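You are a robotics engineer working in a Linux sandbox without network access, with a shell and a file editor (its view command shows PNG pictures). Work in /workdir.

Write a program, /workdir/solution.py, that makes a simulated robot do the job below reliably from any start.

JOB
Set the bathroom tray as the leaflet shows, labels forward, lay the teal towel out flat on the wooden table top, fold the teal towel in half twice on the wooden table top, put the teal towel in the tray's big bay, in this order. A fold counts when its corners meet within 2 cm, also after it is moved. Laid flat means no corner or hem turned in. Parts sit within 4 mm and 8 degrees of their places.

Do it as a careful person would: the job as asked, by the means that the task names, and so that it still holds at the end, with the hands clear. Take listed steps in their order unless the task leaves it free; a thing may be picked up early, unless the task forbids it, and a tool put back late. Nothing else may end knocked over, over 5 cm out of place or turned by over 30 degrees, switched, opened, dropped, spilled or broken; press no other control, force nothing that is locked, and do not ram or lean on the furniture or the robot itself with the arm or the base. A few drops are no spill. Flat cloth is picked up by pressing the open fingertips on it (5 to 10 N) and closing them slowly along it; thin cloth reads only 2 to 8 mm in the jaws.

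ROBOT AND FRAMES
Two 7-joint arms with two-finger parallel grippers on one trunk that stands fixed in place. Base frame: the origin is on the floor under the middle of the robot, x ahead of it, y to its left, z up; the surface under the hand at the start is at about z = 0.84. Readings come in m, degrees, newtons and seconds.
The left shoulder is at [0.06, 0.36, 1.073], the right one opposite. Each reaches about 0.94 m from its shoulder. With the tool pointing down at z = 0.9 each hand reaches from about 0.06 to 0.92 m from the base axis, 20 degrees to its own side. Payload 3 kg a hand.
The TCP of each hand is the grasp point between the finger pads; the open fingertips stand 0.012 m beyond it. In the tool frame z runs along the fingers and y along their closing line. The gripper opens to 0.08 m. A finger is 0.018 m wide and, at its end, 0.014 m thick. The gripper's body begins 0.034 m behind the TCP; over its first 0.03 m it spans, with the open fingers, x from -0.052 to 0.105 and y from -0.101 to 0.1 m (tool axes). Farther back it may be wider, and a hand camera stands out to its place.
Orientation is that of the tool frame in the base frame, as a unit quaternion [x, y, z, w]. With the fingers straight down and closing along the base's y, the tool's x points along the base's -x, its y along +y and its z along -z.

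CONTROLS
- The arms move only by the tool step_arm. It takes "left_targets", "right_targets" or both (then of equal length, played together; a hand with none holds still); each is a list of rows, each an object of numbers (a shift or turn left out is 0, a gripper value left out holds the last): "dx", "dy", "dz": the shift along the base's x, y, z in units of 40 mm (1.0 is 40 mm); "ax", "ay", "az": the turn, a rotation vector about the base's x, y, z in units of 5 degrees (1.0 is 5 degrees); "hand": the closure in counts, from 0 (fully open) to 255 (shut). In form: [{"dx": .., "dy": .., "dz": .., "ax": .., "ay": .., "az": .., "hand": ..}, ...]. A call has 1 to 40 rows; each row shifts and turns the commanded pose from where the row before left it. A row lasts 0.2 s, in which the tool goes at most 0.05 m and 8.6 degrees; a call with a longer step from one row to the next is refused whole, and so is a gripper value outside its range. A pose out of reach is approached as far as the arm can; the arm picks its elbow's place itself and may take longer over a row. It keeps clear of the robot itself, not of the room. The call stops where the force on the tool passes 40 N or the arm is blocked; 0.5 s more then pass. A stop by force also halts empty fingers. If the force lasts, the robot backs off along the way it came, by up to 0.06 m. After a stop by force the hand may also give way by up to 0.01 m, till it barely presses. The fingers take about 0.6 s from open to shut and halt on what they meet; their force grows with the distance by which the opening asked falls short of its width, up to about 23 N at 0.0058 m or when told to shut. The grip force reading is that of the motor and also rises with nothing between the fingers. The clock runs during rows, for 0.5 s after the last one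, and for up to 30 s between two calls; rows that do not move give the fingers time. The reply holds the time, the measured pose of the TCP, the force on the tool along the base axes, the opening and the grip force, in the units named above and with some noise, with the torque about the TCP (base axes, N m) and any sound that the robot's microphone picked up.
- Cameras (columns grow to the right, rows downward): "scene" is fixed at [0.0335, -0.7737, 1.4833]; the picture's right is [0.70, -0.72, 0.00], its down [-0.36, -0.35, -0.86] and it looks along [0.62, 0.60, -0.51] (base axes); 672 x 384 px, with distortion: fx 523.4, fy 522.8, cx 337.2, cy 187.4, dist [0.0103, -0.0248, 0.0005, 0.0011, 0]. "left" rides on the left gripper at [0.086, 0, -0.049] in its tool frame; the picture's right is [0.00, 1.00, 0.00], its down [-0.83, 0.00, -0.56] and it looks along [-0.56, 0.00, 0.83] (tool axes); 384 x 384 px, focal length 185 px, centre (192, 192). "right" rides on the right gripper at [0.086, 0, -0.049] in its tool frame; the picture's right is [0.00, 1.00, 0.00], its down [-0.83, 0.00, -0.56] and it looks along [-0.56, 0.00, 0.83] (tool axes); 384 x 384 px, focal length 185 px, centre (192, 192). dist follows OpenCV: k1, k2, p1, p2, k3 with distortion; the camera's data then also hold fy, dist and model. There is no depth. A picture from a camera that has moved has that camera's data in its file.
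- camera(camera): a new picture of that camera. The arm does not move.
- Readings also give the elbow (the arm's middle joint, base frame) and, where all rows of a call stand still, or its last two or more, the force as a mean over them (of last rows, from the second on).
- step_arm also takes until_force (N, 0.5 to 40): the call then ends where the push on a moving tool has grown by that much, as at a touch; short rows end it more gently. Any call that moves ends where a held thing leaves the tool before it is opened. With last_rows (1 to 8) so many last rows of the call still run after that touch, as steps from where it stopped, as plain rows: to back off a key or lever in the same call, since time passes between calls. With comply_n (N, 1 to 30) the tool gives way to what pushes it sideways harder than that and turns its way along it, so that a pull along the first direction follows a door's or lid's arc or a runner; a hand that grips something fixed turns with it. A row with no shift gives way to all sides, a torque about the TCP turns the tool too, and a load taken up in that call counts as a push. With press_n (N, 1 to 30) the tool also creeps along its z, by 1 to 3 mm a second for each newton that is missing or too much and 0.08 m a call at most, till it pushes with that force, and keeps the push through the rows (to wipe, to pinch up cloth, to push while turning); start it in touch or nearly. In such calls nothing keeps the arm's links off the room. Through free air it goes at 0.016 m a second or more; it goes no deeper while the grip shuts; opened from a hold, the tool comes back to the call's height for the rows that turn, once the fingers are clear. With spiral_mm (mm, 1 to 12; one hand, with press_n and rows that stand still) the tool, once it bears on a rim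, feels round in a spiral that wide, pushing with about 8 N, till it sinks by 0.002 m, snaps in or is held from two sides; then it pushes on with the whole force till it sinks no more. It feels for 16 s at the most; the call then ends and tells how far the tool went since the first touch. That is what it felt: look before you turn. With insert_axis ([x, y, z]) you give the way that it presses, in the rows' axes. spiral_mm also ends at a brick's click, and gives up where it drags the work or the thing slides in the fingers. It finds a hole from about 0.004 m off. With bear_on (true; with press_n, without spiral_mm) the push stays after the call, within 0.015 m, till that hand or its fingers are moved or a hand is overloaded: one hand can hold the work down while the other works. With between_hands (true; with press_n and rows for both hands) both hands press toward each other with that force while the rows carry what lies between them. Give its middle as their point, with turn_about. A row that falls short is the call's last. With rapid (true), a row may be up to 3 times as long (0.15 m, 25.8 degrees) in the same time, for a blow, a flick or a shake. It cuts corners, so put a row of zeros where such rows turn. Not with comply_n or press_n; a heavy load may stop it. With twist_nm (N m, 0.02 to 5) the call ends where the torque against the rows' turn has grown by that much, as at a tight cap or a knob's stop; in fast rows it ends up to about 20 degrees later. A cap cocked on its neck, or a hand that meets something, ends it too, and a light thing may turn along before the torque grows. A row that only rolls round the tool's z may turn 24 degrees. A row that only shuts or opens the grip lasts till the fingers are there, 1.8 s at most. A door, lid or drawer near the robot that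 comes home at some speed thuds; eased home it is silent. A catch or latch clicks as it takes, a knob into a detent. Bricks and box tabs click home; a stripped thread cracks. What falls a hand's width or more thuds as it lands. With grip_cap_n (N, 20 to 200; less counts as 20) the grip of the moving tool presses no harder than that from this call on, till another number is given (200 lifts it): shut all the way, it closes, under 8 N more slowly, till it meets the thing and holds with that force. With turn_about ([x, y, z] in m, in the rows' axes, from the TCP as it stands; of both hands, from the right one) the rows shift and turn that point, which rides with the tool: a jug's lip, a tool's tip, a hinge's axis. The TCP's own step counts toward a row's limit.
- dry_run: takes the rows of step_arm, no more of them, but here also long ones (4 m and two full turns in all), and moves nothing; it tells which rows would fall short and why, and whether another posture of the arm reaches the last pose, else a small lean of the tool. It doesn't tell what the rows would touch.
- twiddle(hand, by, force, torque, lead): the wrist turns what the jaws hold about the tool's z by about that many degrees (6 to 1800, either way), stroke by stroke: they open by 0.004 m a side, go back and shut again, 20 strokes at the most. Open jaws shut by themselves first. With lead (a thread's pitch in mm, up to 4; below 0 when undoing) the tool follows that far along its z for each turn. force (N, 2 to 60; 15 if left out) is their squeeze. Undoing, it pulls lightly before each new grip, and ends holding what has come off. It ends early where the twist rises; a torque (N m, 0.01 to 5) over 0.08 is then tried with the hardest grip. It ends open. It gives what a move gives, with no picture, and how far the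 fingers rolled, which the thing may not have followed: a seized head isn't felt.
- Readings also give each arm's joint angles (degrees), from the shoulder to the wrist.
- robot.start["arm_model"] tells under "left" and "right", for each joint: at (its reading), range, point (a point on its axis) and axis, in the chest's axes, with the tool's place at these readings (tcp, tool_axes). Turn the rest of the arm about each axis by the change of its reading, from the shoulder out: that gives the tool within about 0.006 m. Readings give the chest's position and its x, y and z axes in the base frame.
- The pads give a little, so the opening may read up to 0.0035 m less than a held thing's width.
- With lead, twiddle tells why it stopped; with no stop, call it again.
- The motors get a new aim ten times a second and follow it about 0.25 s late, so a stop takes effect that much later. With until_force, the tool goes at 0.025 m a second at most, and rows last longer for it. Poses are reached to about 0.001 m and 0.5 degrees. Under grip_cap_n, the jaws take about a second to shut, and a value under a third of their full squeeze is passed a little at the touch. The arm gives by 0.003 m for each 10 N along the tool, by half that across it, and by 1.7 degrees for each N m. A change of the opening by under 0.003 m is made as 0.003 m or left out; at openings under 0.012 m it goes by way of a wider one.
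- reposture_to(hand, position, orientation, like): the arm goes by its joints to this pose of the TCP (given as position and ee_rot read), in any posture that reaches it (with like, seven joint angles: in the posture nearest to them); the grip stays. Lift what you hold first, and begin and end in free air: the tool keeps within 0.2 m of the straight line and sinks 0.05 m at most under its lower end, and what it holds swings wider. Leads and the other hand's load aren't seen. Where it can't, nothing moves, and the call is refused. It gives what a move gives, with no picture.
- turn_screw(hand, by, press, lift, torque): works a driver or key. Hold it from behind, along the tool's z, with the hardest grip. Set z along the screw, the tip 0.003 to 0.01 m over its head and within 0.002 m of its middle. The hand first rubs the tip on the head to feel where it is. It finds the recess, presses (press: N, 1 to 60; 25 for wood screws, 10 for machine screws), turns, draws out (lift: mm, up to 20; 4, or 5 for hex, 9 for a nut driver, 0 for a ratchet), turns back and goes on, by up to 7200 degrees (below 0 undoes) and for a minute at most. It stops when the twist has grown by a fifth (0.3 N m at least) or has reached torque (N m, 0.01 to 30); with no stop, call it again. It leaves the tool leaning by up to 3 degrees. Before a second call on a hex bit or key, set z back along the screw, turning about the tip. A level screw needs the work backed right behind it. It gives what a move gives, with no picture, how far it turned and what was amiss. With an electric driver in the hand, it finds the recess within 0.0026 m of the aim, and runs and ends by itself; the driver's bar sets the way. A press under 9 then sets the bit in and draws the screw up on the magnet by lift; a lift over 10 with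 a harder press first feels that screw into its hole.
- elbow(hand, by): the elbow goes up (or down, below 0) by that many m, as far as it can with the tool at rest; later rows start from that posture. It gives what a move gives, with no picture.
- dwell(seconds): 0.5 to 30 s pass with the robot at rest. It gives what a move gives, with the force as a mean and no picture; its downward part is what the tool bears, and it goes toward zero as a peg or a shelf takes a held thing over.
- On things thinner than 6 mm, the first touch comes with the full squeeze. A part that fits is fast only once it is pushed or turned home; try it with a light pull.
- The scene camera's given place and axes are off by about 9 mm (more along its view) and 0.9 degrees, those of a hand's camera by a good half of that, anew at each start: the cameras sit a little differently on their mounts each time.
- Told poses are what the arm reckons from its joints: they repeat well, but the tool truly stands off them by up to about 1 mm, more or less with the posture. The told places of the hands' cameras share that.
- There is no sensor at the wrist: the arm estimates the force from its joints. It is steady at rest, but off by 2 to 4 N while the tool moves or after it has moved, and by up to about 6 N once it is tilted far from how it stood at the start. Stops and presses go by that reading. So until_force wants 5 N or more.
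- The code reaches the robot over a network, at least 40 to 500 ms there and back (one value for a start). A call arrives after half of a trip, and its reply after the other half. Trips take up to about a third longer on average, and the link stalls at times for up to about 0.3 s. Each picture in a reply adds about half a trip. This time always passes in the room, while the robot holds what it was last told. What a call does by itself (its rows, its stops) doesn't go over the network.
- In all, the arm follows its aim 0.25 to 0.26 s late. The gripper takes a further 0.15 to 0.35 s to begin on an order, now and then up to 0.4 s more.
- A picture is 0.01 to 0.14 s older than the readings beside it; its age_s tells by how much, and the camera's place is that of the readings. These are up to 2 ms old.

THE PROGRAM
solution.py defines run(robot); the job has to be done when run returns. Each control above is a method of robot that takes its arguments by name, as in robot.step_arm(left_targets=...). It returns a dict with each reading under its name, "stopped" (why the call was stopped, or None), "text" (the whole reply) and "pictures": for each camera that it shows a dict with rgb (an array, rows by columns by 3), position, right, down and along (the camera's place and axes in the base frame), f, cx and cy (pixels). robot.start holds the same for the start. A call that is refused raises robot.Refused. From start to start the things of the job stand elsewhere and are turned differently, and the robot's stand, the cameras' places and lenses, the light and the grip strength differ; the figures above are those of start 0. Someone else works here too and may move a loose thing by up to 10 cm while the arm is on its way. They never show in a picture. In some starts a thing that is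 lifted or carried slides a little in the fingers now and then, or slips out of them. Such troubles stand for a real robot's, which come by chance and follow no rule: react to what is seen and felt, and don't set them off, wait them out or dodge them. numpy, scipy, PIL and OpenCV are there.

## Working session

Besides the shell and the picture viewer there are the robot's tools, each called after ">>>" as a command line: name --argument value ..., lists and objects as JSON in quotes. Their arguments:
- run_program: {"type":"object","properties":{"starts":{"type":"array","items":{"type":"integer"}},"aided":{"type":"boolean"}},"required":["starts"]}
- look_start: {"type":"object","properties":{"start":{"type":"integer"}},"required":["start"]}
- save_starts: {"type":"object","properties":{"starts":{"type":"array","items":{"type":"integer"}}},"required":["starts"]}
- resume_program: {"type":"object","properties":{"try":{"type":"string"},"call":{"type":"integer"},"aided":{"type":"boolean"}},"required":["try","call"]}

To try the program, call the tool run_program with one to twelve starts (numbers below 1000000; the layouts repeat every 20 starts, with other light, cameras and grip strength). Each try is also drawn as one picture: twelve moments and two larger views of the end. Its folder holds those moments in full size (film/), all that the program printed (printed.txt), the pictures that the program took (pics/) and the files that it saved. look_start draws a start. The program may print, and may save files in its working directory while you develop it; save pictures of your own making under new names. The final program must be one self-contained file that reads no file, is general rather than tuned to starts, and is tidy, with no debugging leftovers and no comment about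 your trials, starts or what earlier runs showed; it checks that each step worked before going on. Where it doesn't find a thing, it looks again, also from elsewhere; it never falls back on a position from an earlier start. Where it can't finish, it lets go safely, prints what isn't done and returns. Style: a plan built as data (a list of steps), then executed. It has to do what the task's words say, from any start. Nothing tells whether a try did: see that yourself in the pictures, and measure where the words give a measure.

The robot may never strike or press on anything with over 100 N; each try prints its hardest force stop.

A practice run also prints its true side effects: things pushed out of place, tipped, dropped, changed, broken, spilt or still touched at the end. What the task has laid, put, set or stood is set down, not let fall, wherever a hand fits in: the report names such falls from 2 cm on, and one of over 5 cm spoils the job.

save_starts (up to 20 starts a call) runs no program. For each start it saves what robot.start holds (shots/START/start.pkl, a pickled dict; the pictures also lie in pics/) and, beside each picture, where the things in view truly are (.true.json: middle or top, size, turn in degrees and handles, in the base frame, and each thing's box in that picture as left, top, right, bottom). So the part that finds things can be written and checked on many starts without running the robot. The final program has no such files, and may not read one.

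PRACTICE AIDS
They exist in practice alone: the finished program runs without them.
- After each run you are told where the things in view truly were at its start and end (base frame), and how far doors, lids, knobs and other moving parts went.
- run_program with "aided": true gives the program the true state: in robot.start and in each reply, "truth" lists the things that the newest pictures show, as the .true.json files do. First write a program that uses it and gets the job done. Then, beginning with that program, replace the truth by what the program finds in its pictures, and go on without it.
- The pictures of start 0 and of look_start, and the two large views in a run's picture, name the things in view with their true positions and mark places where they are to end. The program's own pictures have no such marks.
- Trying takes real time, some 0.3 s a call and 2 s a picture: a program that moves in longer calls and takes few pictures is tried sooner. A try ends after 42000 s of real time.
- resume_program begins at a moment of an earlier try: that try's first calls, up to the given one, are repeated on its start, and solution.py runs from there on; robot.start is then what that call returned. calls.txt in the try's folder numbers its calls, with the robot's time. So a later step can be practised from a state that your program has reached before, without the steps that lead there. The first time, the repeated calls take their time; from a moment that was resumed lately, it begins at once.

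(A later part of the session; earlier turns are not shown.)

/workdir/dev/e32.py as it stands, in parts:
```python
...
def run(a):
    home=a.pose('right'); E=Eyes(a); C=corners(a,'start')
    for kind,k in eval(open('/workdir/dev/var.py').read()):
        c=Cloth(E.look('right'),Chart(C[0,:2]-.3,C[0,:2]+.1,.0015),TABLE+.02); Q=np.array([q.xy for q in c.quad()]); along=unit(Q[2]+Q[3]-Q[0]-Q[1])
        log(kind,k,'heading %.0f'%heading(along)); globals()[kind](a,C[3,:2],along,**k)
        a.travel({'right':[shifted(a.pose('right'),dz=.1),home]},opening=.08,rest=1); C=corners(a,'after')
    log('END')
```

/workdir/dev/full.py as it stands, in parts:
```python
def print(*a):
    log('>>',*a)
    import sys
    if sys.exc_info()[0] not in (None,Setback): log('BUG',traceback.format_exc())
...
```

View /workdir/v/a.png

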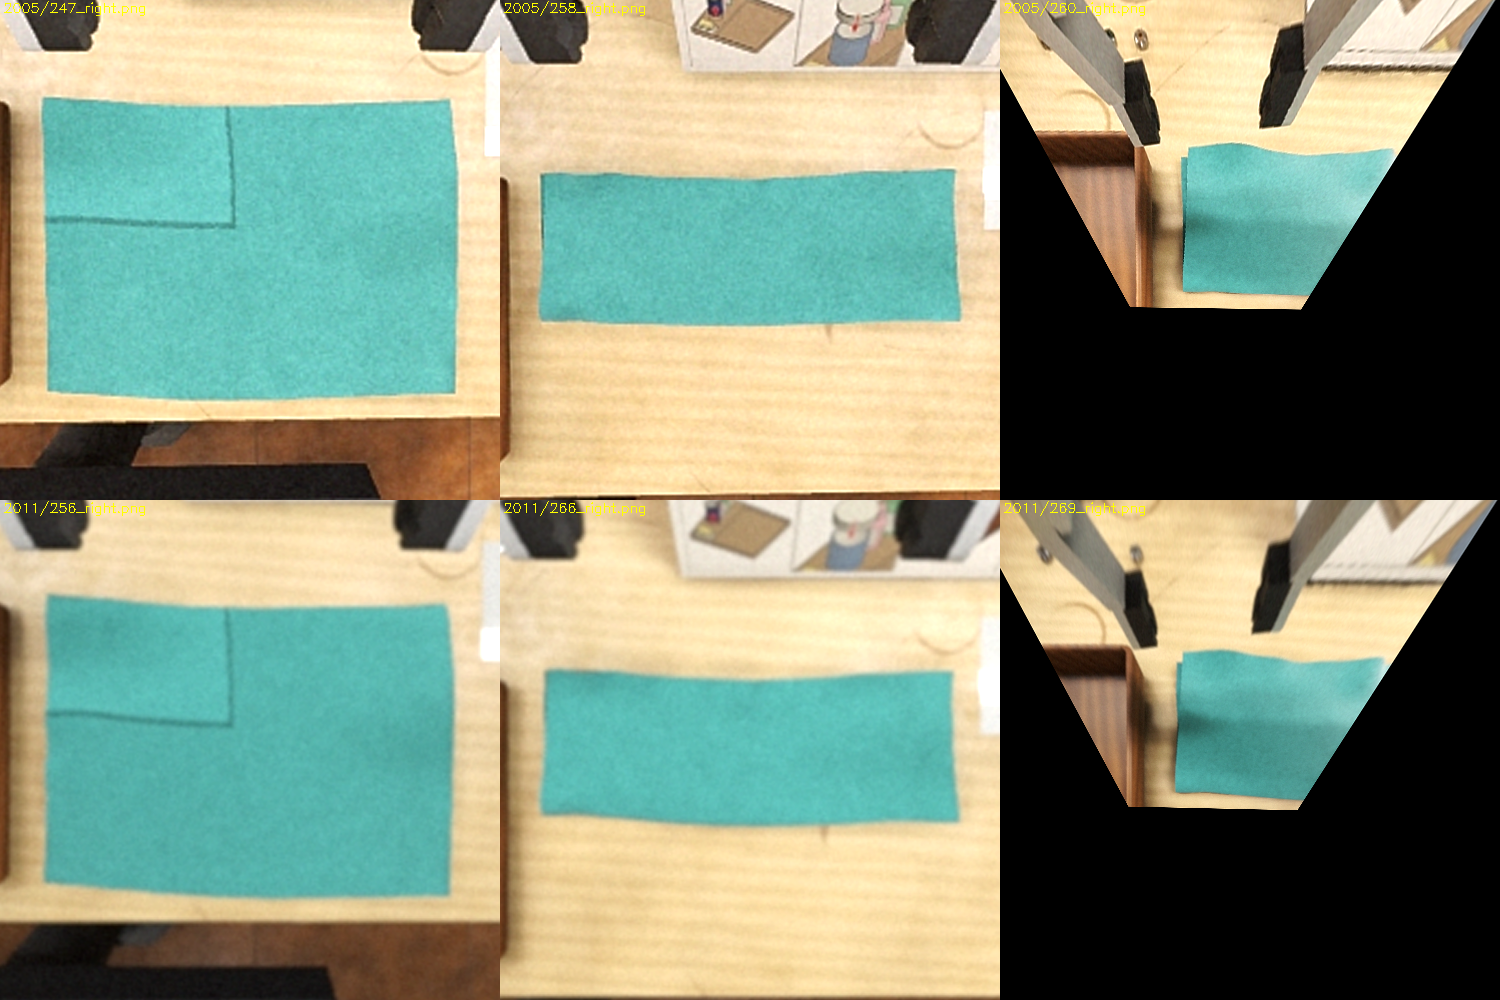

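```bash
cd /workdir; cat > dev/st2.py <<'E'
import subprocess,sys,re,numpy as np
out=subprocess.run(['python3','dev/st.py',*sys.argv[1:]],capture_output=True,text=True,cwd='/workdir').stdout.split('\n'); D={}
for l in out:
    if not l: continue
    k,st=l.split()[:2]; a,b,c=l.split('|'); n=[int(x) for x in re.findall(r'-?\d+',c)]
    D.setdefault(k,{}).setdefault(st,(a.split()[2:],[int(x) for x in b.split()],n))
R=[]
for k,d in D.items():
    if len(d)<2: continue
    f,s=d['FOLD'],d['STOW']; 
    R.append([*f[1],f[2][1]-f[2][2],f[2][4]-f[2][5],s[2][1]-s[2][2],s[2][4]-s[2][5],f[2][0],s[2][0],f[2][7],s[2][7]])
    print('%-8s lead %3d dx %3d | f2 du34 %3d dv34 %3d | end du34 %3d dv34 %3d | u2 %3d -> %3d | max %2d -> %2d'%(k,*R[-1]),'u4 %3d -> %3d'%(f[2][2],s[2][2]),s[0])
E
python3 dev/st2.py 54 56 57 60 62 63
```

```text
54:801   lead  17 dx   6 | f2 du34   8 dv34   4 | end du34  14 dv34  -1 | u2   5 -> 156 | max  8 -> 219 u4  -2 -> 154 ['0.0129', '0.011', '-10']
54:802   lead   8 dx   4 | f2 du34  14 dv34   1 | end du34  15 dv34   0 | u2   3 ->  11 | max 14 -> 17 u4  -9 ->   2 ['0.0162', '0.014', '-6']
54:804   lead  11 dx   0 | f2 du34  13 dv34  -2 | end du34  12 dv34  -1 | u2   2 ->   4 | max 13 -> 12 u4 -10 ->  -1 ['0.0151', '0.0133', '-5']
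54:806   lead  -3 dx  -8 | f2 du34   0 dv34  -7 | end du34  17 dv34 -12 | u2   6 ->  14 | max 68 -> 26 u4 -62 ->   8 ['0.0158', '0.0125', '-4']
54:809   lead   9 dx   5 | f2 du34  13 dv34   2 | end du34  13 dv34   1 | u2   2 ->   6 | max 13 -> 15 u4  -6 ->   1 ['0.0157', '0.0142', '-4']
54:811   lead  15 dx   2 | f2 du34   9 dv34  -1 | end du34   9 dv34   0 | u2   6 ->  14 | max  9 -> 15 u4   0 ->   5 ['0.0182', '0.0136', '-5']
54:813   lead   0 dx  -1 | f2 du34  24 dv34  -3 | end du34  18 dv34   2 | u2   4 ->   6 | max 24 -> 18 u4 -14 ->  -8 ['0.016', '0.0144', '2']
54:815   lead   7 dx  -1 | f2 du34  19 dv34  -9 | end du34  17 dv34  -7 | u2   9 ->  16 | max 21 -> 23 u4  -5 ->   6 ['0.0144', '0.0118', '-3']
54:817   lead  11 dx   2 | f2 du34  12 dv34  -1 | end du34  20 dv34  -7 | u2   2 ->  13 | max 12 -> 21 u4  -4 ->  -2 ['0.0134', '0.0125', '-9']
54:818   lead   9 dx   1 | f2 du34  15 dv34 -10 | end du34  17 dv34  -9 | u2   9 ->  16 | max 18 -> 20 u4  -1 ->   3 ['0.0158', '0.0135', '-2']
54:819   lead  10 dx   8 | f2 du34  12 dv34   6 | end du34  14 dv34   4 | u2   3 ->   9 | max 13 -> 16 u4  -3 ->   2 ['0.0136', '0.0122', '-6']
56:900   lead  13 dx   3 | f2 du34   8 dv34   0 | end du34   9 dv34   3 | u2   2 ->  13 | max 10 -> 17 u4  -8 ->   7 ['0.0156', '0.014', '-5']
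56:901   lead   7 dx   1 | f2 du34  19 dv34  -6 | end du34  18 dv34  -5 | u2   9 ->  15 | max 19 -> 19 u4  -2 ->   1 ['0.0156', '0.0133', '-2']
56:902   lead  11 dx   4 | f2 du34  14 dv34   1 | end du34  13 dv34   1 | u2   4 ->   7 | max 16 -> 14 u4 -12 ->   1 ['0.0152', '0.0139', '-3']
56:903   lead   9 dx   2 | f2 du34  12 dv34  -1 | end du34  14 dv34  -3 | u2   4 ->  18 | max 14 -> 18 u4 -10 ->   3 ['0.0165', '0.0137', '-2']
56:906   lead  12 dx   5 | f2 du34  13 dv34   2 | end du34   8 dv34   4 | u2   3 ->  15 | max 18 -> 16 u4 -14 ->   8 ['0.0182', '0.0137', '-3']
56:908   lead   7 dx   4 | f2 du34  15 dv34   0 | end du34   9 dv34   2 | u2   4 ->  15 | max 16 -> 16 u4 -12 ->   6 ['0.0185', '0.013', '-6']
56:910   lead   8 dx   2 | f2 du34  18 dv34  -6 | end du34  21 dv34  -6 | u2  10 ->  13 | max 18 -> 21 u4  -4 ->  -4 ['0.017', '0.0131', '-5']
56:912   lead   1 dx  -1 | f2 du34  22 dv34  -6 | end du34  19 dv34  -1 | u2   7 ->  13 | max 22 -> 19 u4  -8 ->   0 ['0.015', '0.0131', '-5']
56:915   lead  10 dx   5 | f2 du34  11 dv34   1 | end du34  12 dv34   1 | u2   2 ->  11 | max 13 -> 15 u4 -11 ->   3 ['0.0152', '0.0129', '-5']
56:916   lead  10 dx   0 | f2 du34  13 dv34  -1 | end du34   6 dv34   0 | u2   8 ->  14 | max 17 -> 14 u4  -9 ->   6 ['0.017', '0.0133', '-4']
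56:917   lead  12 dx   7 | f2 du34  14 dv34   2 | end du34  16 dv34  -1 | u2   4 ->   8 | max 14 -> 16 u4  -7 ->  -2 ['0.0147', '0.0126', '-3']
56:918   lead   6 dx   2 | f2 du34  14 dv34  -3 | end du34   6 dv34  -1 | u2   8 ->  18 | max 17 -> 18 u4  -9 ->   7 ['0.0176', '0.0137', '-4']
57:1001  lead   8 dx   2 | f2 du34  15 dv34  -1 | end du34  14 dv34   1 | u2  -4 ->  -1 | max 22 -> 14 u4 -18 ->  -6 ['0.0133', '0.0123', '-1']
57:1004  lead   8 dx   1 | f2 du34  15 dv34  -2 | end du34  16 dv34  -1 | u2  -4 ->   3 | max 19 -> 16 u4 -19 ->  -5 ['0.0163', '0.0138', '-4']
57:1007  lead  17 dx   4 | f2 du34   0 dv34   3 | end du34   0 dv34   5 | u2 -11 ->   3 | max 15 ->  7 u4 -14 ->  -3 ['0.014', '0.0126', '-8']
57:1010  lead  10 dx   6 | f2 du34  11 dv34   1 | end du34   2 dv34   7 | u2  -9 ->  -1 | max 26 ->  8 u4 -25 ->  -7 ['0.0124', '0.012', '-7']
57:1013  lead   9 dx   3 | f2 du34  14 dv34  -1 | end du34  18 dv34  -5 | u2 -10 ->   0 | max 17 -> 22 u4 -16 -> -18 ['0.0149', '0.0125', '-4']
57:1019  lead   7 dx   3 | f2 du34  11 dv34   2 | end du34   9 dv34  -3 | u2  -6 ->   5 | max 21 -> 12 u4 -19 ->  -6 ['0.0155', '0.0122', '-3']
57:1040  lead  16 dx   1 | f2 du34   7 dv34   0 | end du34   6 dv34  -1 | u2  -2 ->   1 | max 18 -> 10 u4 -15 ->  -7 ['0.0177', '0.0135', '-3']
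57:1045  lead  12 dx   4 | f2 du34  14 dv34   3 | end du34  18 dv34  -5 | u2  -2 ->   3 | max 24 -> 20 u4 -24 -> -17 ['0.0186', '0.0133', '-3']
57:1049  lead  11 dx   0 | f2 du34  14 dv34  -2 | end du34  13 dv34   0 | u2  -2 ->   7 | max 22 -> 13 u4 -20 ->  -1 ['0.0148', '0.0137', '-5']
57:1051  lead   7 dx   1 | f2 du34  13 dv34  -1 | end du34  10 dv34  -3 | u2   0 ->  10 | max 17 -> 13 u4 -15 ->  -3 ['0.015', '0.0129', '-4']
57:1054  lead   8 dx   0 | f2 du34  17 dv34  -2 | end du34  10 dv34   0 | u2  -3 ->  15 | max 25 -> 15 u4 -23 ->   3 ['0.0172', '0.0129', '-2']
60:1060  lead  13 dx   2 | f2 du34  14 dv34  -2 | end du34  18 dv34  -7 | u2  -2 ->   1 | max 14 -> 19 u4  -9 ->  -5 ['0.0134', '0.0126', '-2']
60:1061  lead  11 dx   6 | f2 du34  14 dv34   3 | end du34  13 dv34   5 | u2   0 ->   3 | max 14 -> 16 u4  -9 ->   0 ['0.0145', '0.013', '-3']
60:1062  lead  12 dx   5 | f2 du34  14 dv34   1 | end du34  16 dv34   1 | u2  -3 ->   4 | max 14 -> 20 u4  -9 ->   0 ['0.0148', '0.0138', '-5']
60:1063  lead  12 dx   4 | f2 du34  13 dv34   1 | end du34  14 dv34   1 | u2  -1 ->   4 | max 13 -> 15 u4  -9 ->  -1 ['0.0144', '0.0132', '-6']
60:1065  lead  11 dx  -1 | f2 du34  14 dv34  -7 | end du34  15 dv34  -7 | u2   1 ->   0 | max 15 -> 16 u4  -8 ->  -5 ['0.0148', '0.0129', '-4']
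60:1067  lead  21 dx   4 | f2 du34  -1 dv34   9 | end du34   1 dv34   8 | u2  -3 ->   9 | max 13 -> 17 u4  -4 ->   6 ['0.0161', '0.0132', '-4']
60:1068  lead  10 dx   2 | f2 du34  13 dv34   2 | end du34  12 dv34   0 | u2  -4 ->   4 | max 17 -> 12 u4 -17 ->  -3 ['0.0158', '0.0122', '-5']
60:1069  lead  10 dx   6 | f2 du34  12 dv34   3 | end du34   8 dv34   2 | u2   0 ->   2 | max 14 -> 12 u4  -9 ->   2 ['0.016', '0.0139', '-1']
60:1070  lead  10 dx   3 | f2 du34  12 dv34   1 | end du34   8 dv34  -1 | u2  -1 ->   3 | max 12 -> 13 u4  -9 ->   3 ['0.0132', '0.0118', '-4']
60:1076  lead  14 dx   8 | f2 du34   8 dv34   3 | end du34   2 dv34   8 | u2   2 ->  14 | max 13 -> 22 u4  -4 ->  10 ['0.0141', '0.0127', '-6']
60:1096  lead  12 dx   5 | f2 du34  13 dv34  -3 | end du34   2 dv34  -1 | u2  -1 ->  12 | max 13 -> 12 u4 -10 ->   6 ['0.015', '0.0138', '-7']
62:1081  lead  10 dx   5 | f2 du34  13 dv34   2 | end du34  13 dv34   2 | u2   1 ->   7 | max 13 -> 15 u4  -9 ->   2 ['0.0167', '0.0141', '-3']
62:1086  lead   8 dx   1 | f2 du34  15 dv34   0 | end du34  17 dv34  -3 | u2  -4 ->   7 | max 16 -> 17 u4 -15 ->  -5 ['0.0143', '0.0128', '-5']
62:1087  lead  15 dx   5 | f2 du34   5 dv34   3 | end du34   0 dv34   5 | u2  -6 ->   0 | max 22 -> 16 u4 -20 ->  -7 ['0.0129', '0.0118', '-9']
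62:1088  lead  16 dx   8 | f2 du34  14 dv34   3 | end du34  15 dv34  -1 | u2  -3 ->  -1 | max 16 -> 15 u4 -16 ->  -3 ['0.015', '0.0133', '-3']
62:1091  lead  11 dx   1 | f2 du34  14 dv34  -2 | end du34  10 dv34   1 | u2  -1 ->  13 | max 18 -> 13 u4 -18 ->   1 ['0.0161', '0.0129', '-5']
62:1093  lead  12 dx   3 | f2 du34  14 dv34  -1 | end du34   9 dv34   1 | u2  -5 ->   3 | max 22 -> 11 u4 -21 ->  -8 ['0.0187', '0.0142', '-4']
62:1094  lead  11 dx   4 | f2 du34  13 dv34   1 | end du34  14 dv34   2 | u2  -5 ->   5 | max 21 -> 14 u4 -21 ->  -4 ['0.0148', '0.0136', '-3']
62:1097  lead  12 dx   4 | f2 du34  12 dv34   3 | end du34   3 dv34   5 | u2   7 ->  16 | max 15 -> 24 u4  -8 ->  13 ['0.015', '0.0123', '-5']
62:1098  lead  13 dx   5 | f2 du34  12 dv34   2 | end du34  13 dv34   1 | u2   3 ->   2 | max 12 -> 13 u4  -8 ->  -2 ['0.0161', '0.0144', '-6']
62:1114  lead  12 dx   4 | f2 du34   9 dv34   3 | end du34   3 dv34   5 | u2  -5 ->   3 | max 21 -> 12 u4 -20 ->  -3 ['0.015', '0.0123', '-5']
62:1116  lead  15 dx   4 | f2 du34  12 dv34   1 | end du34  16 dv34  -2 | u2  -3 ->   6 | max 16 -> 16 u4 -16 ->  -7 ['0.015', '0.0133', '-7']
63:1120  lead  12 dx   3 | f2 du34  13 dv34   1 | end du34  18 dv34  -4 | u2   0 ->   3 | max 16 -> 18 u4 -13 ->  -6 ['0.0164', '0.014', '-6']
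63:1121  lead  13 dx   5 | f2 du34  12 dv34   1 | end du34  15 dv34   1 | u2   0 ->   1 | max 12 -> 15 u4  -9 ->  -4 ['0.0151', '0.0134', '-4']
63:1125  lead  12 dx   6 | f2 du34  12 dv34   2 | end du34  12 dv34   1 | u2   0 ->   2 | max 13 -> 12 u4 -11 ->   0 ['0.0185', '0.0137', '-3']
63:1127  lead   9 dx  -1 | f2 du34  13 dv34   0 | end du34  16 dv34  -6 | u2   0 ->   1 | max 13 -> 17 u4 -12 ->  -4 ['0.0168', '0.0139', '-5']
63:1128  lead  12 dx   5 | f2 du34  15 dv34   0 | end du34  17 dv34  -2 | u2  -6 ->  -2 | max 15 -> 17 u4 -13 ->  -8 ['0.0143', '0.0126', '-5']
63:1129  lead   6 dx   4 | f2 du34  10 dv34   4 | end du34   4 dv34   2 | u2  -3 ->   2 | max 15 ->  6 u4 -15 ->  -4 ['0.0137', '0.0126', '-4']
63:1130  lead  16 dx   2 | f2 du34  12 dv34  -4 | end du34   7 dv34   0 | u2   1 ->  12 | max 16 -> 13 u4 -14 ->   5 ['0.0146', '0.0128', '-2']
63:1136  lead  14 dx   2 | f2 du34  10 dv34   0 | end du34  13 dv34   0 | u2  -2 ->   3 | max 10 -> 13 u4 -10 ->   0 ['0.015', '0.0133', '-6']
63:1147  lead  12 dx   4 | f2 du34   8 dv34   3 | end du34   1 dv34   6 | u2   2 ->  13 | max 10 -> 13 u4  -8 ->  12 ['0.0191', '0.0138', '-3']
63:1167  lead  11 dx   1 | f2 du34  14 dv34   2 | end du34  13 dv34  -1 | u2   1 ->   8 | max 14 -> 17 u4 -11 ->  -3 ['0.0148', '0.0134', '-4']
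```

```bash
cd /workdir; cat >> dev/st2.py <<'E'
K=[k for k,d in D.items() if len(d)>1]; R=np.array(R,float); W=np.array([[float(D[k]['FOLD'][0][0])*1e3,float(D[k]['STOW'][0][0])*1e3,float(D[k]['STOW'][0][1])*1e3,float(D[k]['STOW'][0][2]),D[k]['FOLD'][2][6],D[k]['FOLD'][2][2],D[k]['FOLD'][2][5]] for k in K]); ok=R[:,9]<25.5; R=R[ok]; W=W[ok]
def reg(y,X,name):
    A=np.c_[np.ones(len(y)),X-X.mean(0)]; c=np.linalg.lstsq(A,y,rcond=None)[0]; r=y-A@c; se=np.sqrt(np.diag(np.linalg.inv(A.T@A))*r.var()); print('REG',name,np.round(c,2),'se',np.round(se[1:],2),'sd %.1f -> %.1f'%(y.std(),r.std()))
for j,n in ((2,'f2 du34'),(3,'f2 dv34'),(4,'end du34'),(5,'end dv34'),(9,'max')): reg(R[:,j],R[:,:2],n+' ~ lead dx')
for j,n in ((4,'end du34'),(5,'end dv34'),(7,'end u2'),(9,'max')): reg(R[:,j],np.c_[R[:,[2,3,6]],W[:,1:]],n+' ~ du dv u2 w0 w1 hem z u4 v4')
E
python3 dev/st2.py 54 56 57 60 62 63 | grep REG
```

```text
REG f2 du34 ~ lead dx [12.7  -0.83 -0.14] se [0.1  0.15] sd 3.9 -> 2.5
REG f2 dv34 ~ lead dx [0.02 0.2  0.84] se [0.09 0.14] sd 3.3 -> 2.3
REG end du34 ~ lead dx [11.56 -0.53 -0.35] se [0.2 0.3] sd 5.5 -> 5.0
REG end dv34 ~ lead dx [-0.09  0.1   0.82] se [0.13 0.19] sd 3.8 -> 3.2
REG max ~ lead dx [15.48 -0.16 -0.11] se [0.14 0.21] sd 3.6 -> 3.5
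REG end du34 ~ du dv u2 w0 w1 hem z u4 v4 [11.56  1.35  0.26 -0.66  0.11  0.91 -0.32  0.06  0.66  0.29] se [0.17 0.2  0.18 0.39 0.79 0.26 0.17 0.14 0.11] sd 5.5 -> 3.3
REG end dv34 ~ du dv u2 w0 w1 hem z u4 v4 [-0.09 -0.35  0.48  0.34 -0.5   0.63  0.2  -0.28 -0.33 -0.15] se [0.13 0.15 0.13 0.29 0.6  0.19 0.13 0.11 0.08] sd 3.8 -> 2.5
REG end u2 ~ du dv u2 w0 w1 hem z u4 v4 [ 7.19 -0.41 -0.51  1.11  0.64 -1.34 -0.18 -0.19 -0.33 -0.21] se [0.18 0.21 0.19 0.41 0.84 0.27 0.18 0.15 0.11] sd 5.7 -> 3.5
REG max ~ du dv u2 w0 w1 hem z u4 v4 [15.48  0.42 -0.03  0.05  0.24 -1.05 -0.17  0.    0.21 -0.1 ] se [0.14 0.17 0.15 0.34 0.69 0.22 0.15 0.12 0.09] sd 3.6 -> 2.8
```

```bash
cd /workdir; cat > dev/st3.py <<'E'
import subprocess,sys,re,numpy as np
from scipy import optimize
out=subprocess.run(['python3','dev/st.py',*'54 56 57 60 62 63'.split()],capture_output=True,text=True,cwd='/workdir').stdout.split('\n'); D={}
for l in out:
    if not l: continue
    k,st=l.split()[:2]; a,b,c=l.split('|'); n=[int(x) for x in re.findall(r'-?\d+',c)]
    D.setdefault(k,{}).setdefault(st,([int(x) for x in b.split()],n))
K=[k for k,d in D.items() if len(d)>1 and d['STOW'][1][7]<26 and d['FOLD'][1][7]<30]
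L=np.array([D[k]['FOLD'][0] for k in K],float); F=np.array([D[k]['FOLD'][1][:6] for k in K],float); S=np.array([D[k]['STOW'][1][:6] for k in K],float)
np.set_printoptions(precision=2,suppress=True,linewidth=150)
# end = A @ fold2 state, shrunk toward the identity
X=F-F.mean(0); Y=(S-F)-(S-F).mean(0); B=np.linalg.solve(X.T@X+60*np.eye(6),X.T@Y); res=Y-X@B; print(len(K),'mean change',(S-F).mean(0)); print(np.eye(6)+B); print('res sd',res.std(0))
new=np.array([k[:2]=='63' for k in K]); m=F[new].mean(0); print('063 f2 mean',m,'sd',F[new].std(0),'lead',L[new].mean(0),L[new].std(0),'end',S[new].mean(0))
dev=np.concatenate([F[[k[:2]==r for k in K]]-F[[k[:2]==r for k in K]].mean(0) for r in ('60','63','63')]); devL=np.concatenate([L[[k[:2]==r for k in K]]-L[[k[:2]==r for k in K]].mean(0) for r in ('62','63')])
rng=np.random.default_rng(0); N=40000; d0=dev[rng.integers(len(dev),size=N)]+rng.normal(0,1,(N,6)); r0=res[rng.integers(len(res),size=N)]+rng.normal(0,.8,(N,6)); l0=devL[rng.integers(len(devL),size=N)]+rng.normal(0,.8,(N,2))
def mx(P,z=0):
    C=np.stack([np.c_[np.zeros(len(P)),P[:,:3]],np.c_[np.zeros(len(P)),P[:,3:]],np.tile(np.arange(4)*z,(len(P),1))],-1); return np.linalg.norm(C[:,:,None]-C[:,None],axis=-1).max((1,2))
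def sim(c,show=False):
    lead,dx,rl,rdx,u,v=c; f=m+d0+np.array([rl,-.83*lead-.14*dx+u,u,rdx,.2*lead+.84*dx+v,v]); s=f+(S-F).mean(0)+(f-F.mean(0))@B+r0; f1=np.linalg.norm(L[new].mean(0)+l0+(lead,dx),axis=1)
    soft=lambda x:np.mean(1/(1+np.exp(-(x-20)/.5))); p=[soft(f1),soft(mx(f)),soft(mx(s)),soft(mx(f,5.5)),soft(mx(s,5.5))]
    if show: print(np.array(c,float),'P f1 %.3f f2 %.3f end %.3f | 3D f2 %.2f end %.2f'%tuple(p),'end mean',s.mean(0))
    return .25*p[0]+p[1]+p[2]
for c in ([0]*6,[2,0,0,0,0,0],[2,1.5,0,0,0,0],[3,1.5,0,0,0,0],[3,1.5,-2,0,0,0],[3,1.5,-2,0,-1,0],[4,0,0,0,0,0]): sim(c,1)
o=optimize.minimize(sim,np.zeros(6),method='Powell',options=dict(xtol=.1,ftol=1e-3)); sim(o.x,1)
E
python3 dev/st3.py
```

```text
64 mean change [ 7.    9.84 10.98 -4.62 -3.94 -3.83]
[[ 1.2   0.3   0.83 -0.1   0.1  -0.11]
 [-0.43  0.67 -0.58 -0.02 -0.09  0.09]
 [ 0.06 -0.21  0.47  0.08 -0.04 -0.  ]
 [ 0.08 -0.19 -0.16  0.9   0.06  0.13]
 [-0.38  0.04 -0.18 -0.17  0.67 -0.02]
 [ 0.14 -0.08 -0.13  0.27  0.36  1.14]]
res sd [3.62 3.26 3.73 3.1  2.86 2.8 ]
063 f2 mean [ -0.7   0.3 -11.6   5.2   6.    5.1] sd [2.24 2.28 2.11 2.6  2.93 3.11] lead [11.7  3.1] [2.57 2.02] end [ 4.3 10.4 -1.2 -0.6 -0.3  0. ]
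[0. 0. 0. 0. 0. 0.] P f1 0.001 f2 0.025 end 0.075 | 3D f2 0.69 end 0.23 end mean [ 5.6  10.13 -1.58  0.75  1.74  1.39]
[2. 0. 0. 0. 0. 0.] P f1 0.011 f2 0.025 end 0.043 | 3D f2 0.69 end 0.18 end mean [ 6.16  9.03 -0.69  0.71  2.15  1.24]
[2.  1.5 0.  0.  0.  0. ] P f1 0.021 f2 0.025 end 0.040 | 3D f2 0.69 end 0.18 end mean [ 5.76  8.93 -0.8   0.49  3.02  1.2 ]
[3.  1.5 0.  0.  0.  0. ] P f1 0.051 f2 0.025 end 0.032 | 3D f2 0.69 end 0.17 end mean [ 6.04  8.38 -0.35  0.47  3.22  1.13]
[ 3.   1.5 -2.   0.   0.   0. ] P f1 0.051 f2 0.024 end 0.035 | 3D f2 0.69 end 0.17 end mean [ 3.64  7.79 -2.02  0.68  3.02  1.35]
[ 3.   1.5 -2.   0.  -1.   0. ] P f1 0.051 f2 0.035 end 0.031 | 3D f2 0.77 end 0.16 end mean [ 4.01  7.33 -1.91  0.62  3.14  1.27]
[4. 0. 0. 0. 0. 0.] P f1 0.080 f2 0.025 end 0.029 | 3D f2 0.69 end 0.16 end mean [6.72 7.93 0.2  0.67 2.56 1.09]
[ 2.84  0.93  0.15  3.08  1.69 -3.35] P f1 0.038 f2 0.004 end 0.031 | 3D f2 0.44 end 0.19 end mean [ 6.78  8.92  0.09  3.08 -0.58 -2.09]
```

```bash
cd /workdir; cat >> dev/st3.py <<'E'
print()
for c in ([2.5,1,0,0,0,-2],[2.5,1,0,0,1.5,-2],[2.5,1,0,0,1.5,-3],[2.5,1,0,0,3,-3],[2.5,1,-1.5,0,1.5,-2],[2.5,1,0,1,1.5,-2],[3,1,0,0,2,-2.5],[3,1,-1,1,2,-2.5],[3,1,-1,1,4,-3]): sim(c,1)
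E
python3 dev/st3.py | tail -9
```

```text
[ 2.5  1.   0.   0.   0.  -2. ] P f1 0.028 f2 0.018 end 0.031 | 3D f2 0.65 end 0.17 end mean [ 6.54  8.79  0.08  0.35  0.77 -1.06]
[ 2.5  1.   0.   0.   1.5 -2. ] P f1 0.028 f2 0.006 end 0.037 | 3D f2 0.49 end 0.19 end mean [ 5.98  9.48 -0.08  0.45  0.59 -0.94]
[ 2.5  1.   0.   0.   1.5 -3. ] P f1 0.028 f2 0.004 end 0.037 | 3D f2 0.46 end 0.20 end mean [ 6.23  9.53  0.23  0.34 -0.44 -2.06]
[ 2.5  1.   0.   0.   3.  -3. ] P f1 0.028 f2 0.001 end 0.048 | 3D f2 0.30 end 0.22 end mean [ 5.67 10.23  0.07  0.44 -0.62 -1.94]
[ 2.5  1.  -1.5  0.   1.5 -2. ] P f1 0.028 f2 0.006 end 0.042 | 3D f2 0.49 end 0.18 end mean [ 4.17  9.04 -1.33  0.6   0.44 -0.77]
[ 2.5  1.   0.   1.   1.5 -2. ] P f1 0.028 f2 0.006 end 0.036 | 3D f2 0.49 end 0.18 end mean [ 6.06  9.3  -0.24  1.34  0.65 -0.81]
[ 3.   1.   0.   0.   2.  -2.5] P f1 0.045 f2 0.003 end 0.034 | 3D f2 0.42 end 0.19 end mean [ 6.06  9.47  0.24  0.42  0.12 -1.5 ]
[ 3.   1.  -1.   1.   2.  -2.5] P f1 0.045 f2 0.003 end 0.035 | 3D f2 0.42 end 0.18 end mean [ 4.93  8.98 -0.75  1.42  0.08 -1.26]
[ 3.  1. -1.  1.  4. -3.] P f1 0.045 f2 0.000 end 0.053 | 3D f2 0.22 end 0.21 end mean [ 4.32  9.94 -0.81  1.49 -0.68 -1.65]
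```

```bash
cd /workdir; cat dev/tray.py | sed -n 1,330p
```

```text
REST = {"left": pose((0.34, 0.50), 1.18, -10.0), "right": pose((0.34, -0.50), 1.18, 10.0)}
LOOK_DOWN = (-34.0, 0.0)
# From where each camera looks at the tray: the TCP's place in the tray's frame, its height and its yaw.
TRAY_VIEWS = {"left": (((-0.04, 0.0), 1.08, 0.0), ((0.0, 0.03), 1.10, -100.0), ((0.03, -0.06), 1.10, -185.0)),
              "right": (((-0.03, -0.05), 1.09, 10.0), ((0.02, -0.06), 1.10, 130.0), ((-0.05, 0.05), 1.04, 80.0))}
# The yaws and heights from which the left camera faces the two edges of a label that is turned forward.
LABEL_VIEWS = ((65.0, 1.0), (-60.0, 1.08))
CARRY_GAP = 0.013
ASKEW_DOUBT = 0.12
RIGHTING_PITCHES = (0, 20, -20, 45, -45, -60, 68)
# The places of a three-cornered lattice round a seat, the nearest first.
NUDGES = np.array(sorted((a * towards(0.0) + b * towards(60.0) for a in range(-3, 4) for b in range(-3, 4)), key=np.linalg.norm)[1:37])


class Eyes:
    """Takes pictures with the hands' cameras and keeps what is known of the errors of their mounts."""

    def __init__(self, arms):
        self.arms = arms
        self.mounts = {}

    def look(self, hand):
        picture = self.arms.call("camera", camera=hand)["pictures"][hand]
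        return View(picture, self.arms.now[hand + "_position"], self.arms.axes(hand), self.arms.width(hand),
                    self.mounts.get(hand, np.zeros(6)))


@dataclass
class Hold:
    """A pose in which a hand holds a part, with the room that it takes and the loose parts that are in its way."""
    pose: np.ndarray
    sweep: np.ndarray
    blockers: list
    cost: float

    @property
    def burden(self):
        return self.cost + 3.0 * len(self.blockers)


@dataclass
class Transfer:
    """How a hand takes a part at one place and sets it down at another."""
    hand: str
    part: Part
    goal: np.ndarray
    take: Hold
    put: Hold
    cost: float
    slides: bool = False

    @property
    def blockers(self):
        return [part for part in PARTS if part in self.take.blockers + self.put.blockers]


def backed(p, distance=None):
    """The pose, drawn back along the fingers; by default till they are clear of what they held."""
    if distance is None:
        distance = 0.04 if np.linalg.norm(p[4:]) > 10.0 else 0.075
    return shifted(p, *(-tool_axes(p)[:, 2] * distance))


def leaned_with(hand, p, place):
    """The pose of a hand that holds an upright part, when the part lies askew at this place instead."""
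    turn = leaning(place[4:])
    return pose_of(place[:3] + turn @ (p[:3] - place[:3]), turn @ tool_axes(p), easy_yaw(hand, place, p[3]))


def part_block(part, place):
    if is_askew(place):
        frame = np.r_[place[:3], heading(place[4:])]
        corners = local(np.vstack(part.solids(place)), frame)
        low, size = corners.min(0), np.ptp(corners, axis=0)
        return block((*placed(np.array([low + size * (0.5, 0.5, 0.0)]), frame)[0], frame[3]), size, 0.005)
    return block(place, part.size, 0.005 if part.kind == "bar" else part.size[0] / 2)


class TraySetter:
    """Finds the tray and the parts, and sets each part into its seat."""

    def __init__(self, arms, eyes):
        self.arms, self.eyes = arms, eyes
        self.tray = self.first_tray = None
        self.places = {}
        self.unsure = set()
        self.busy = "right"
        self.way_back = []
        self.checked = False

    # What is where

    def on_tray(self, place):
        return np.r_[placed(np.array([place[:3]], float), self.tray)[0], place[3] + self.tray[3]]

    def seat(self, part):
        return self.on_tray(part.seat)

    def is_on_strip(self, place):
        return local(place[:3], self.tray)[0, 1] > 0.06

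    def ground(self, xy):
        return TABLE + TRAY_FLOOR * (depth_inside(TRAY_OUTLINE, local(np.r_[xy[:2], 0.0], self.tray)[0]) > 0.0)

    def floor_under(self, part, xy):
        return self.seat(part)[2] if np.linalg.norm(xy[:2] - self.seat(part)[:2]) < 0.012 else self.ground(xy)

    def knows_all(self):
        return len(self.places) == len(PARTS)

    def is_seated(self, part, closely=False):
        """Whether the part sits as the job asks; or closely, with room left for errors of sight."""
        if is_askew(self.places[part]):
            return False
        error = self.places[part] - self.seat(part)
        turn = {"bottle": wrap(error[3]), "bar": wrap(error[3], 180.0)}.get(part.kind, 0.0)
        if closely:
            return np.linalg.norm(error[:3]) < (0.003 if part is SOAP else 0.0045) and abs(turn) <= 4.5
        return np.linalg.norm(error[:3]) < 0.0055 and abs(turn) <= 7.0

    def blocks(self, without=(), tray=True):
        if self.tray is None:
            return []
        blocks = [block((*placed(np.array([at]), self.first_tray)[0], self.first_tray[3]), size, rounding)
                  for at, size, rounding in KEEP_OUT]
        blocks += [block(self.on_tray((*at, 0.0)), size) for at, size in TRAY_BLOCKS if tray]
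        return blocks + [part_block(part, place) for part, place in self.places.items() if part not in without]

    def hidden(self, views, part, place=None):
        """For each view, the pixels of the other parts that may hide this one or be taken for it."""
        def matters(view, other, there):
            if place is None or other.colour == part.colour:
                return True
            nearer = np.linalg.norm(there[:2] - view.origin[:2]) < np.linalg.norm(place[:2] - view.origin[:2])
            return there[2] > place[2] + 0.002 or nearer and there[2] + other.height > place[2] + 0.4 * part.height + 0.015

        return [view.mask(*(corners for other, there in self.places.items() if other is not part and matters(view, other, there)
                            for corners in other.solids(there))) for view in views]

    def fits(self, views, part, places, window):
        """For each rough place: the part's likeness there, the sharpness of its edges, its fitted place and what hides it."""
        for place in places:
            place = np.r_[place[:2], self.floor_under(part, place), place[3]]
            hidden = self.hidden(views, part, place)
            place, sharpness = fit_part(views, part, place, hidden, window)
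            yield likeness(views, part, place, hidden), sharpness, place, hidden

    def adopt(self, views, part, fits, turn=None):
        """Takes the best fit for the part's place, if it is good enough. A label that is not seen keeps the given turn."""
        fits = [fit for fit in fits if fit[0] > 0.4 and fit[0] + fit[1] > 1.35]
        if not fits:
            return False
        place, hidden = max(fits, key=lambda fit: fit[0] + fit[1])[2:]
        if is_askew(place) and part.kind != "bar":
            place[3] = heading(place[4:])
        elif part.kind == "bottle":
            facing, seen = label_heading(views, part, place, hidden)
            place[3] = facing if seen or turn is None else turn
            for hole in map(self.seat, (ORANGE, GREEN, PINK)):
                if np.linalg.norm(place[:2] - hole[:2]) < 0.008:
                    place[:2] = hole[:2]
        self.places[part] = place
        return True

    def locate(self, views, part, near, window=0.003):
        """Looks for the part within a window round this place; tells whether it was found."""
        return self.adopt(views, part, self.fits(views, part, [near], window), near[3])

    def search(self, views, part, last):
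        """Looks for the part all over and where it last was, and askew too if it may have fallen; tells whether it was found."""
        chart, hidden = Chart(self.tray[:2] + (-0.19, -0.42), self.tray[:2] + (0.26, 0.135), 0.002), self.hidden(views, part)
        fits = list(self.fits(views, part, spot_part(views, part, chart, TABLE + 0.003, hidden), 0.012))
        if last is not None:
            fits += self.fits(views, part, [last], 0.003)
        if last is not None or all(like < 0.6 for like, *_ in fits):
            for place in spot_askew(views, part, chart, hidden):
                place, sharpness = fit_askew(views, part, place, hidden)
                if np.linalg.norm(place[4:]) > 12.0 or place[2] - self.floor_under(part, place) > 0.012:
                    fits.append((likeness(views, part, place, hidden), sharpness - ASKEW_DOUBT, place, hidden))
        return self.adopt(views, part, fits)

    def confirm(self, hand, part):
        """Looks for the part at its known place, from where the hand is. A hand that leans far has no view of it, and goes by touch."""
        lean = np.linalg.norm(self.arms.pose(hand)[4:])
        return lean > 30.0 or self.locate([self.eyes.look(hand)], part, self.places[part], 0.012 if lean < 15.0 else 0.003)

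    # Moving about

    def use(self, hand):
        """Gets the other hand out of the way."""
        self.rest(other_than(hand))
        self.busy = hand

    def rest(self, hand):
        if self.arms.miss(hand, REST[hand])[0] > 0.01:
            self.go(hand, REST[hand], 0.08)
        self.arms.straighten(hand, ELBOW_UP)

    def park(self):
        for hand in (self.busy, other_than(self.busy)):
            self.rest(hand)

    def go(self, hand, goal, opening):
        way = route(hand, self.arms.pose(hand), goal, hand_points(max(opening, self.arms.width(hand))), self.blocks())
        if way is None:
            raise Setback(f"the {hand} hand has no free way")
        self.arms.travel({hand: way}, opening=opening, rest=1)
        self.arms.check(hand, goal)

    def view_tray(self, hand):
        """Pictures of the tray from several sides; they give its place and the error of this camera's mount."""
        self.use(hand)
        views, known = [], self.tray
        if hand == "left":
            for xy in ((0.50, 0.06), (0.50, -0.15), (0.50, 0.27)):
                self.go(hand, in_reach(hand, pose(xy if self.tray is None else self.tray[:2] - (0.0, 0.05), 1.17, 0.0, LOOK_DOWN)), 0.08)
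                views = [self.eyes.look(hand)]
                tray = spot_tray(views[0])
                if tray is not None:
                    break
            else:
                raise Setback("the tray was not found")
            self.tray = tray
            self.first_tray = tray if self.first_tray is None else self.first_tray
        for xy, z, yaw in TRAY_VIEWS[hand]:
            at = self.on_tray((*xy, 0.0, yaw))
            self.go(hand, in_reach(hand, pose(at, z, at[3])), 0.08)
            views.append(self.eyes.look(hand))
        if hand in self.eyes.mounts:
            tray = fit_tray(views, self.tray)[0]
            moved = np.linalg.norm((tray - known)[:2]) > 0.002 or abs(tray[3] - known[3]) > 0.8
            self.tray = tray if moved else known
            return views
        tray, mount, met = fit_tray(views, self.tray, np.zeros(6))
        if met < 0.6:
            raise Setback("the tray's holes were not made out")
        self.tray, self.eyes.mounts[hand] = tray, mount
        if np.linalg.norm(tray[:2] - self.first_tray[:2]) < 0.02:
            self.first_tray = tray
        return views

    def survey(self):
        """Finds the tray and all the parts, if need be with the other camera too.

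        Those that stood on the tray are first sought where it has taken them."""
        before = self.tray
        views, known = self.view_tray("left"), self.places
        for place in known.values():
            on_tray = local(place[:3], before)[0]
            if depth_inside(TRAY_OUTLINE, on_tray) > 0.0:
                place[:4] = self.on_tray((*on_tray, place[3] - before[3]))
        covered = [part for part, top in ((DISH, SOAP), (MUG, COVER)) if top in known and self.is_seated(top)]
        self.places = {part: known[part] for part in covered}
        try:
            for part in PARTS:
                if part in known and part not in (*covered, *self.unsure) and self.locate(views, part, known[part]):
                    # A label on the strip has been read from nearer by; from here only a large turn tells.
                    if part.kind == "bottle" and self.is_on_strip(known[part]) and abs(wrap(self.places[part][3] - known[part][3])) < 9.0:
                        self.places[part][3] = known[part][3]
            for part in PARTS:
                last = known.get(part)
                if not (part in self.places or self.search(views, part, last) or self.search(self.view_tray("right"), part, last)):
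                    raise Setback(f"the {part.name} was not found")
        finally:
            self.places = known | self.places
        self.unsure = {part for part, place in self.places.items() if is_askew(place)}

    # Planning

    def holds(self, hand, part, place, pitch, offsets, on_top=False):
        """The holds on the part at this place, by their yaw against its turn; on its top, the fingers are shut."""
        under = [other for other, there in self.places.items() if np.linalg.norm(there[:2] - place[:2]) < 0.01]
        loose = [other for other in self.places if other not in (part, *under) and not self.is_on_strip(self.places[other])]
        fixed = self.blocks((part, *loose, *under), tray=not self.is_on_strip(place) or pitch != 0 or is_askew(place))
        points, found = hand_points(0.0) if on_top else hand_points(part.held, part.opening), {}
        z = place[2] + (part.top + FINGERTIP if on_top else part.grip)
        for offset in offsets:
            yaw = easy_yaw(hand, place, place[3] + offset)
            p = pose(place[:2] - 0.004 * int(pitch / 41) * towards(yaw), z, yaw, pitch * towards(yaw))
            if is_askew(place):
                p = leaned_with(hand, p, place)
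            way = [p, (p + backed(p)) / 2, backed(p), shifted(p, dz=0.034)]
            if np.linalg.norm(p[4:]) > 72.0 or not all(reachable(hand, q) for q in way):
                continue
            sweep = np.vstack([q[:3] + points @ tool_axes(q).T for q in way])
            if sweep[:, 2].min() < self.ground(p) + 0.001:
                continue
            rooms = {other: clearance(sweep, [part_block(other, self.places[other])]) for other in loose}
            blockers = [other for other in loose if rooms[other] < 0.004]
            room = min([clearance(sweep, fixed)] + [rooms[other] for other in loose if other not in blockers])
            if room >= 0.003:
                bend, turn = wrist_angles(hand, p)
                strain = abs(turn + 45.0) / 400 + max(abs(turn + 45.0) - 135.0, 0.0) / 20 + max(24.0 - bend, 0.0) / 12
                lean = np.linalg.norm(p[4:]) / 60 + 4.0 * abs(tool_axes(p)[2, 1])
                found[offset] = Hold(p, sweep, blockers, 4e4 * max(0.012 - room, 0.0) ** 2 + strain + lean)
        return found

    def plan(self, part, goal, hands, pitches=(0,), any_turn=False):
        """The best transfer of the part to the goal, or None."""
        place, options = self.places[part], []
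        for (rank, hand), pitch in itertools.product(enumerate(hands), pitches):
            takes = self.holds(hand, part, place, pitch, part.offsets(15))
            puts = self.holds(hand, part, goal, pitch, part.offsets(15) if takes else ())
            for (offset, take), (other, put) in itertools.product(takes.items(), puts.items()):
                turn = put.pose[3] - take.pose[3]
                cost = take.cost + put.cost + 1.0 * rank + 3.0 * len({*take.blockers, *put.blockers})
                cost += (abs(turn) + abs(take.pose[3] - self.arms.pose(hand)[3])) / 300
                if part.kind == "bottle":
                    cost += abs(abs(wrap(offset - 180)) - 45) / 120 + abs(wrap(other - offset)) / 10
                if any_turn or part.kind != "bottle" or other == offset:
                    options.append(Transfer(hand, part, goal if is_askew(place) else np.r_[goal[:3], place[3] + turn], take, put, cost))
        return min(options, key=lambda option: option.cost, default=None)

    def onward(self, part):
        """The transfer that takes the part toward its seat.

        The scale leaves no room over the far holes: a bottle goes into the near hole first, and on with the hand leaning."""
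        if part.kind != "bottle":
            return self.plan(part, self.seat(part), ("right", "left"))
        place, near_hole = self.places[part], self.seat(PINK)
        pitches = (0, 25, 35, 40, 45, 50) if self.is_on_strip(place) else (0,)
        if self.is_on_strip(place) and abs(wrap(place[3] - near_hole[3])) < 20.0:
            transfer = self.plan(part, self.seat(part), HANDS, pitches)
            if transfer:
                return transfer
        if any(other is not part and np.linalg.norm(there[:2] - near_hole[:2]) < 0.01 for other, there in self.places.items()):
            raise Setback(f"the {part.name} cannot be brought to its hole any more")
        return self.plan(part, near_hole, HANDS, pitches, any_turn=True)
```

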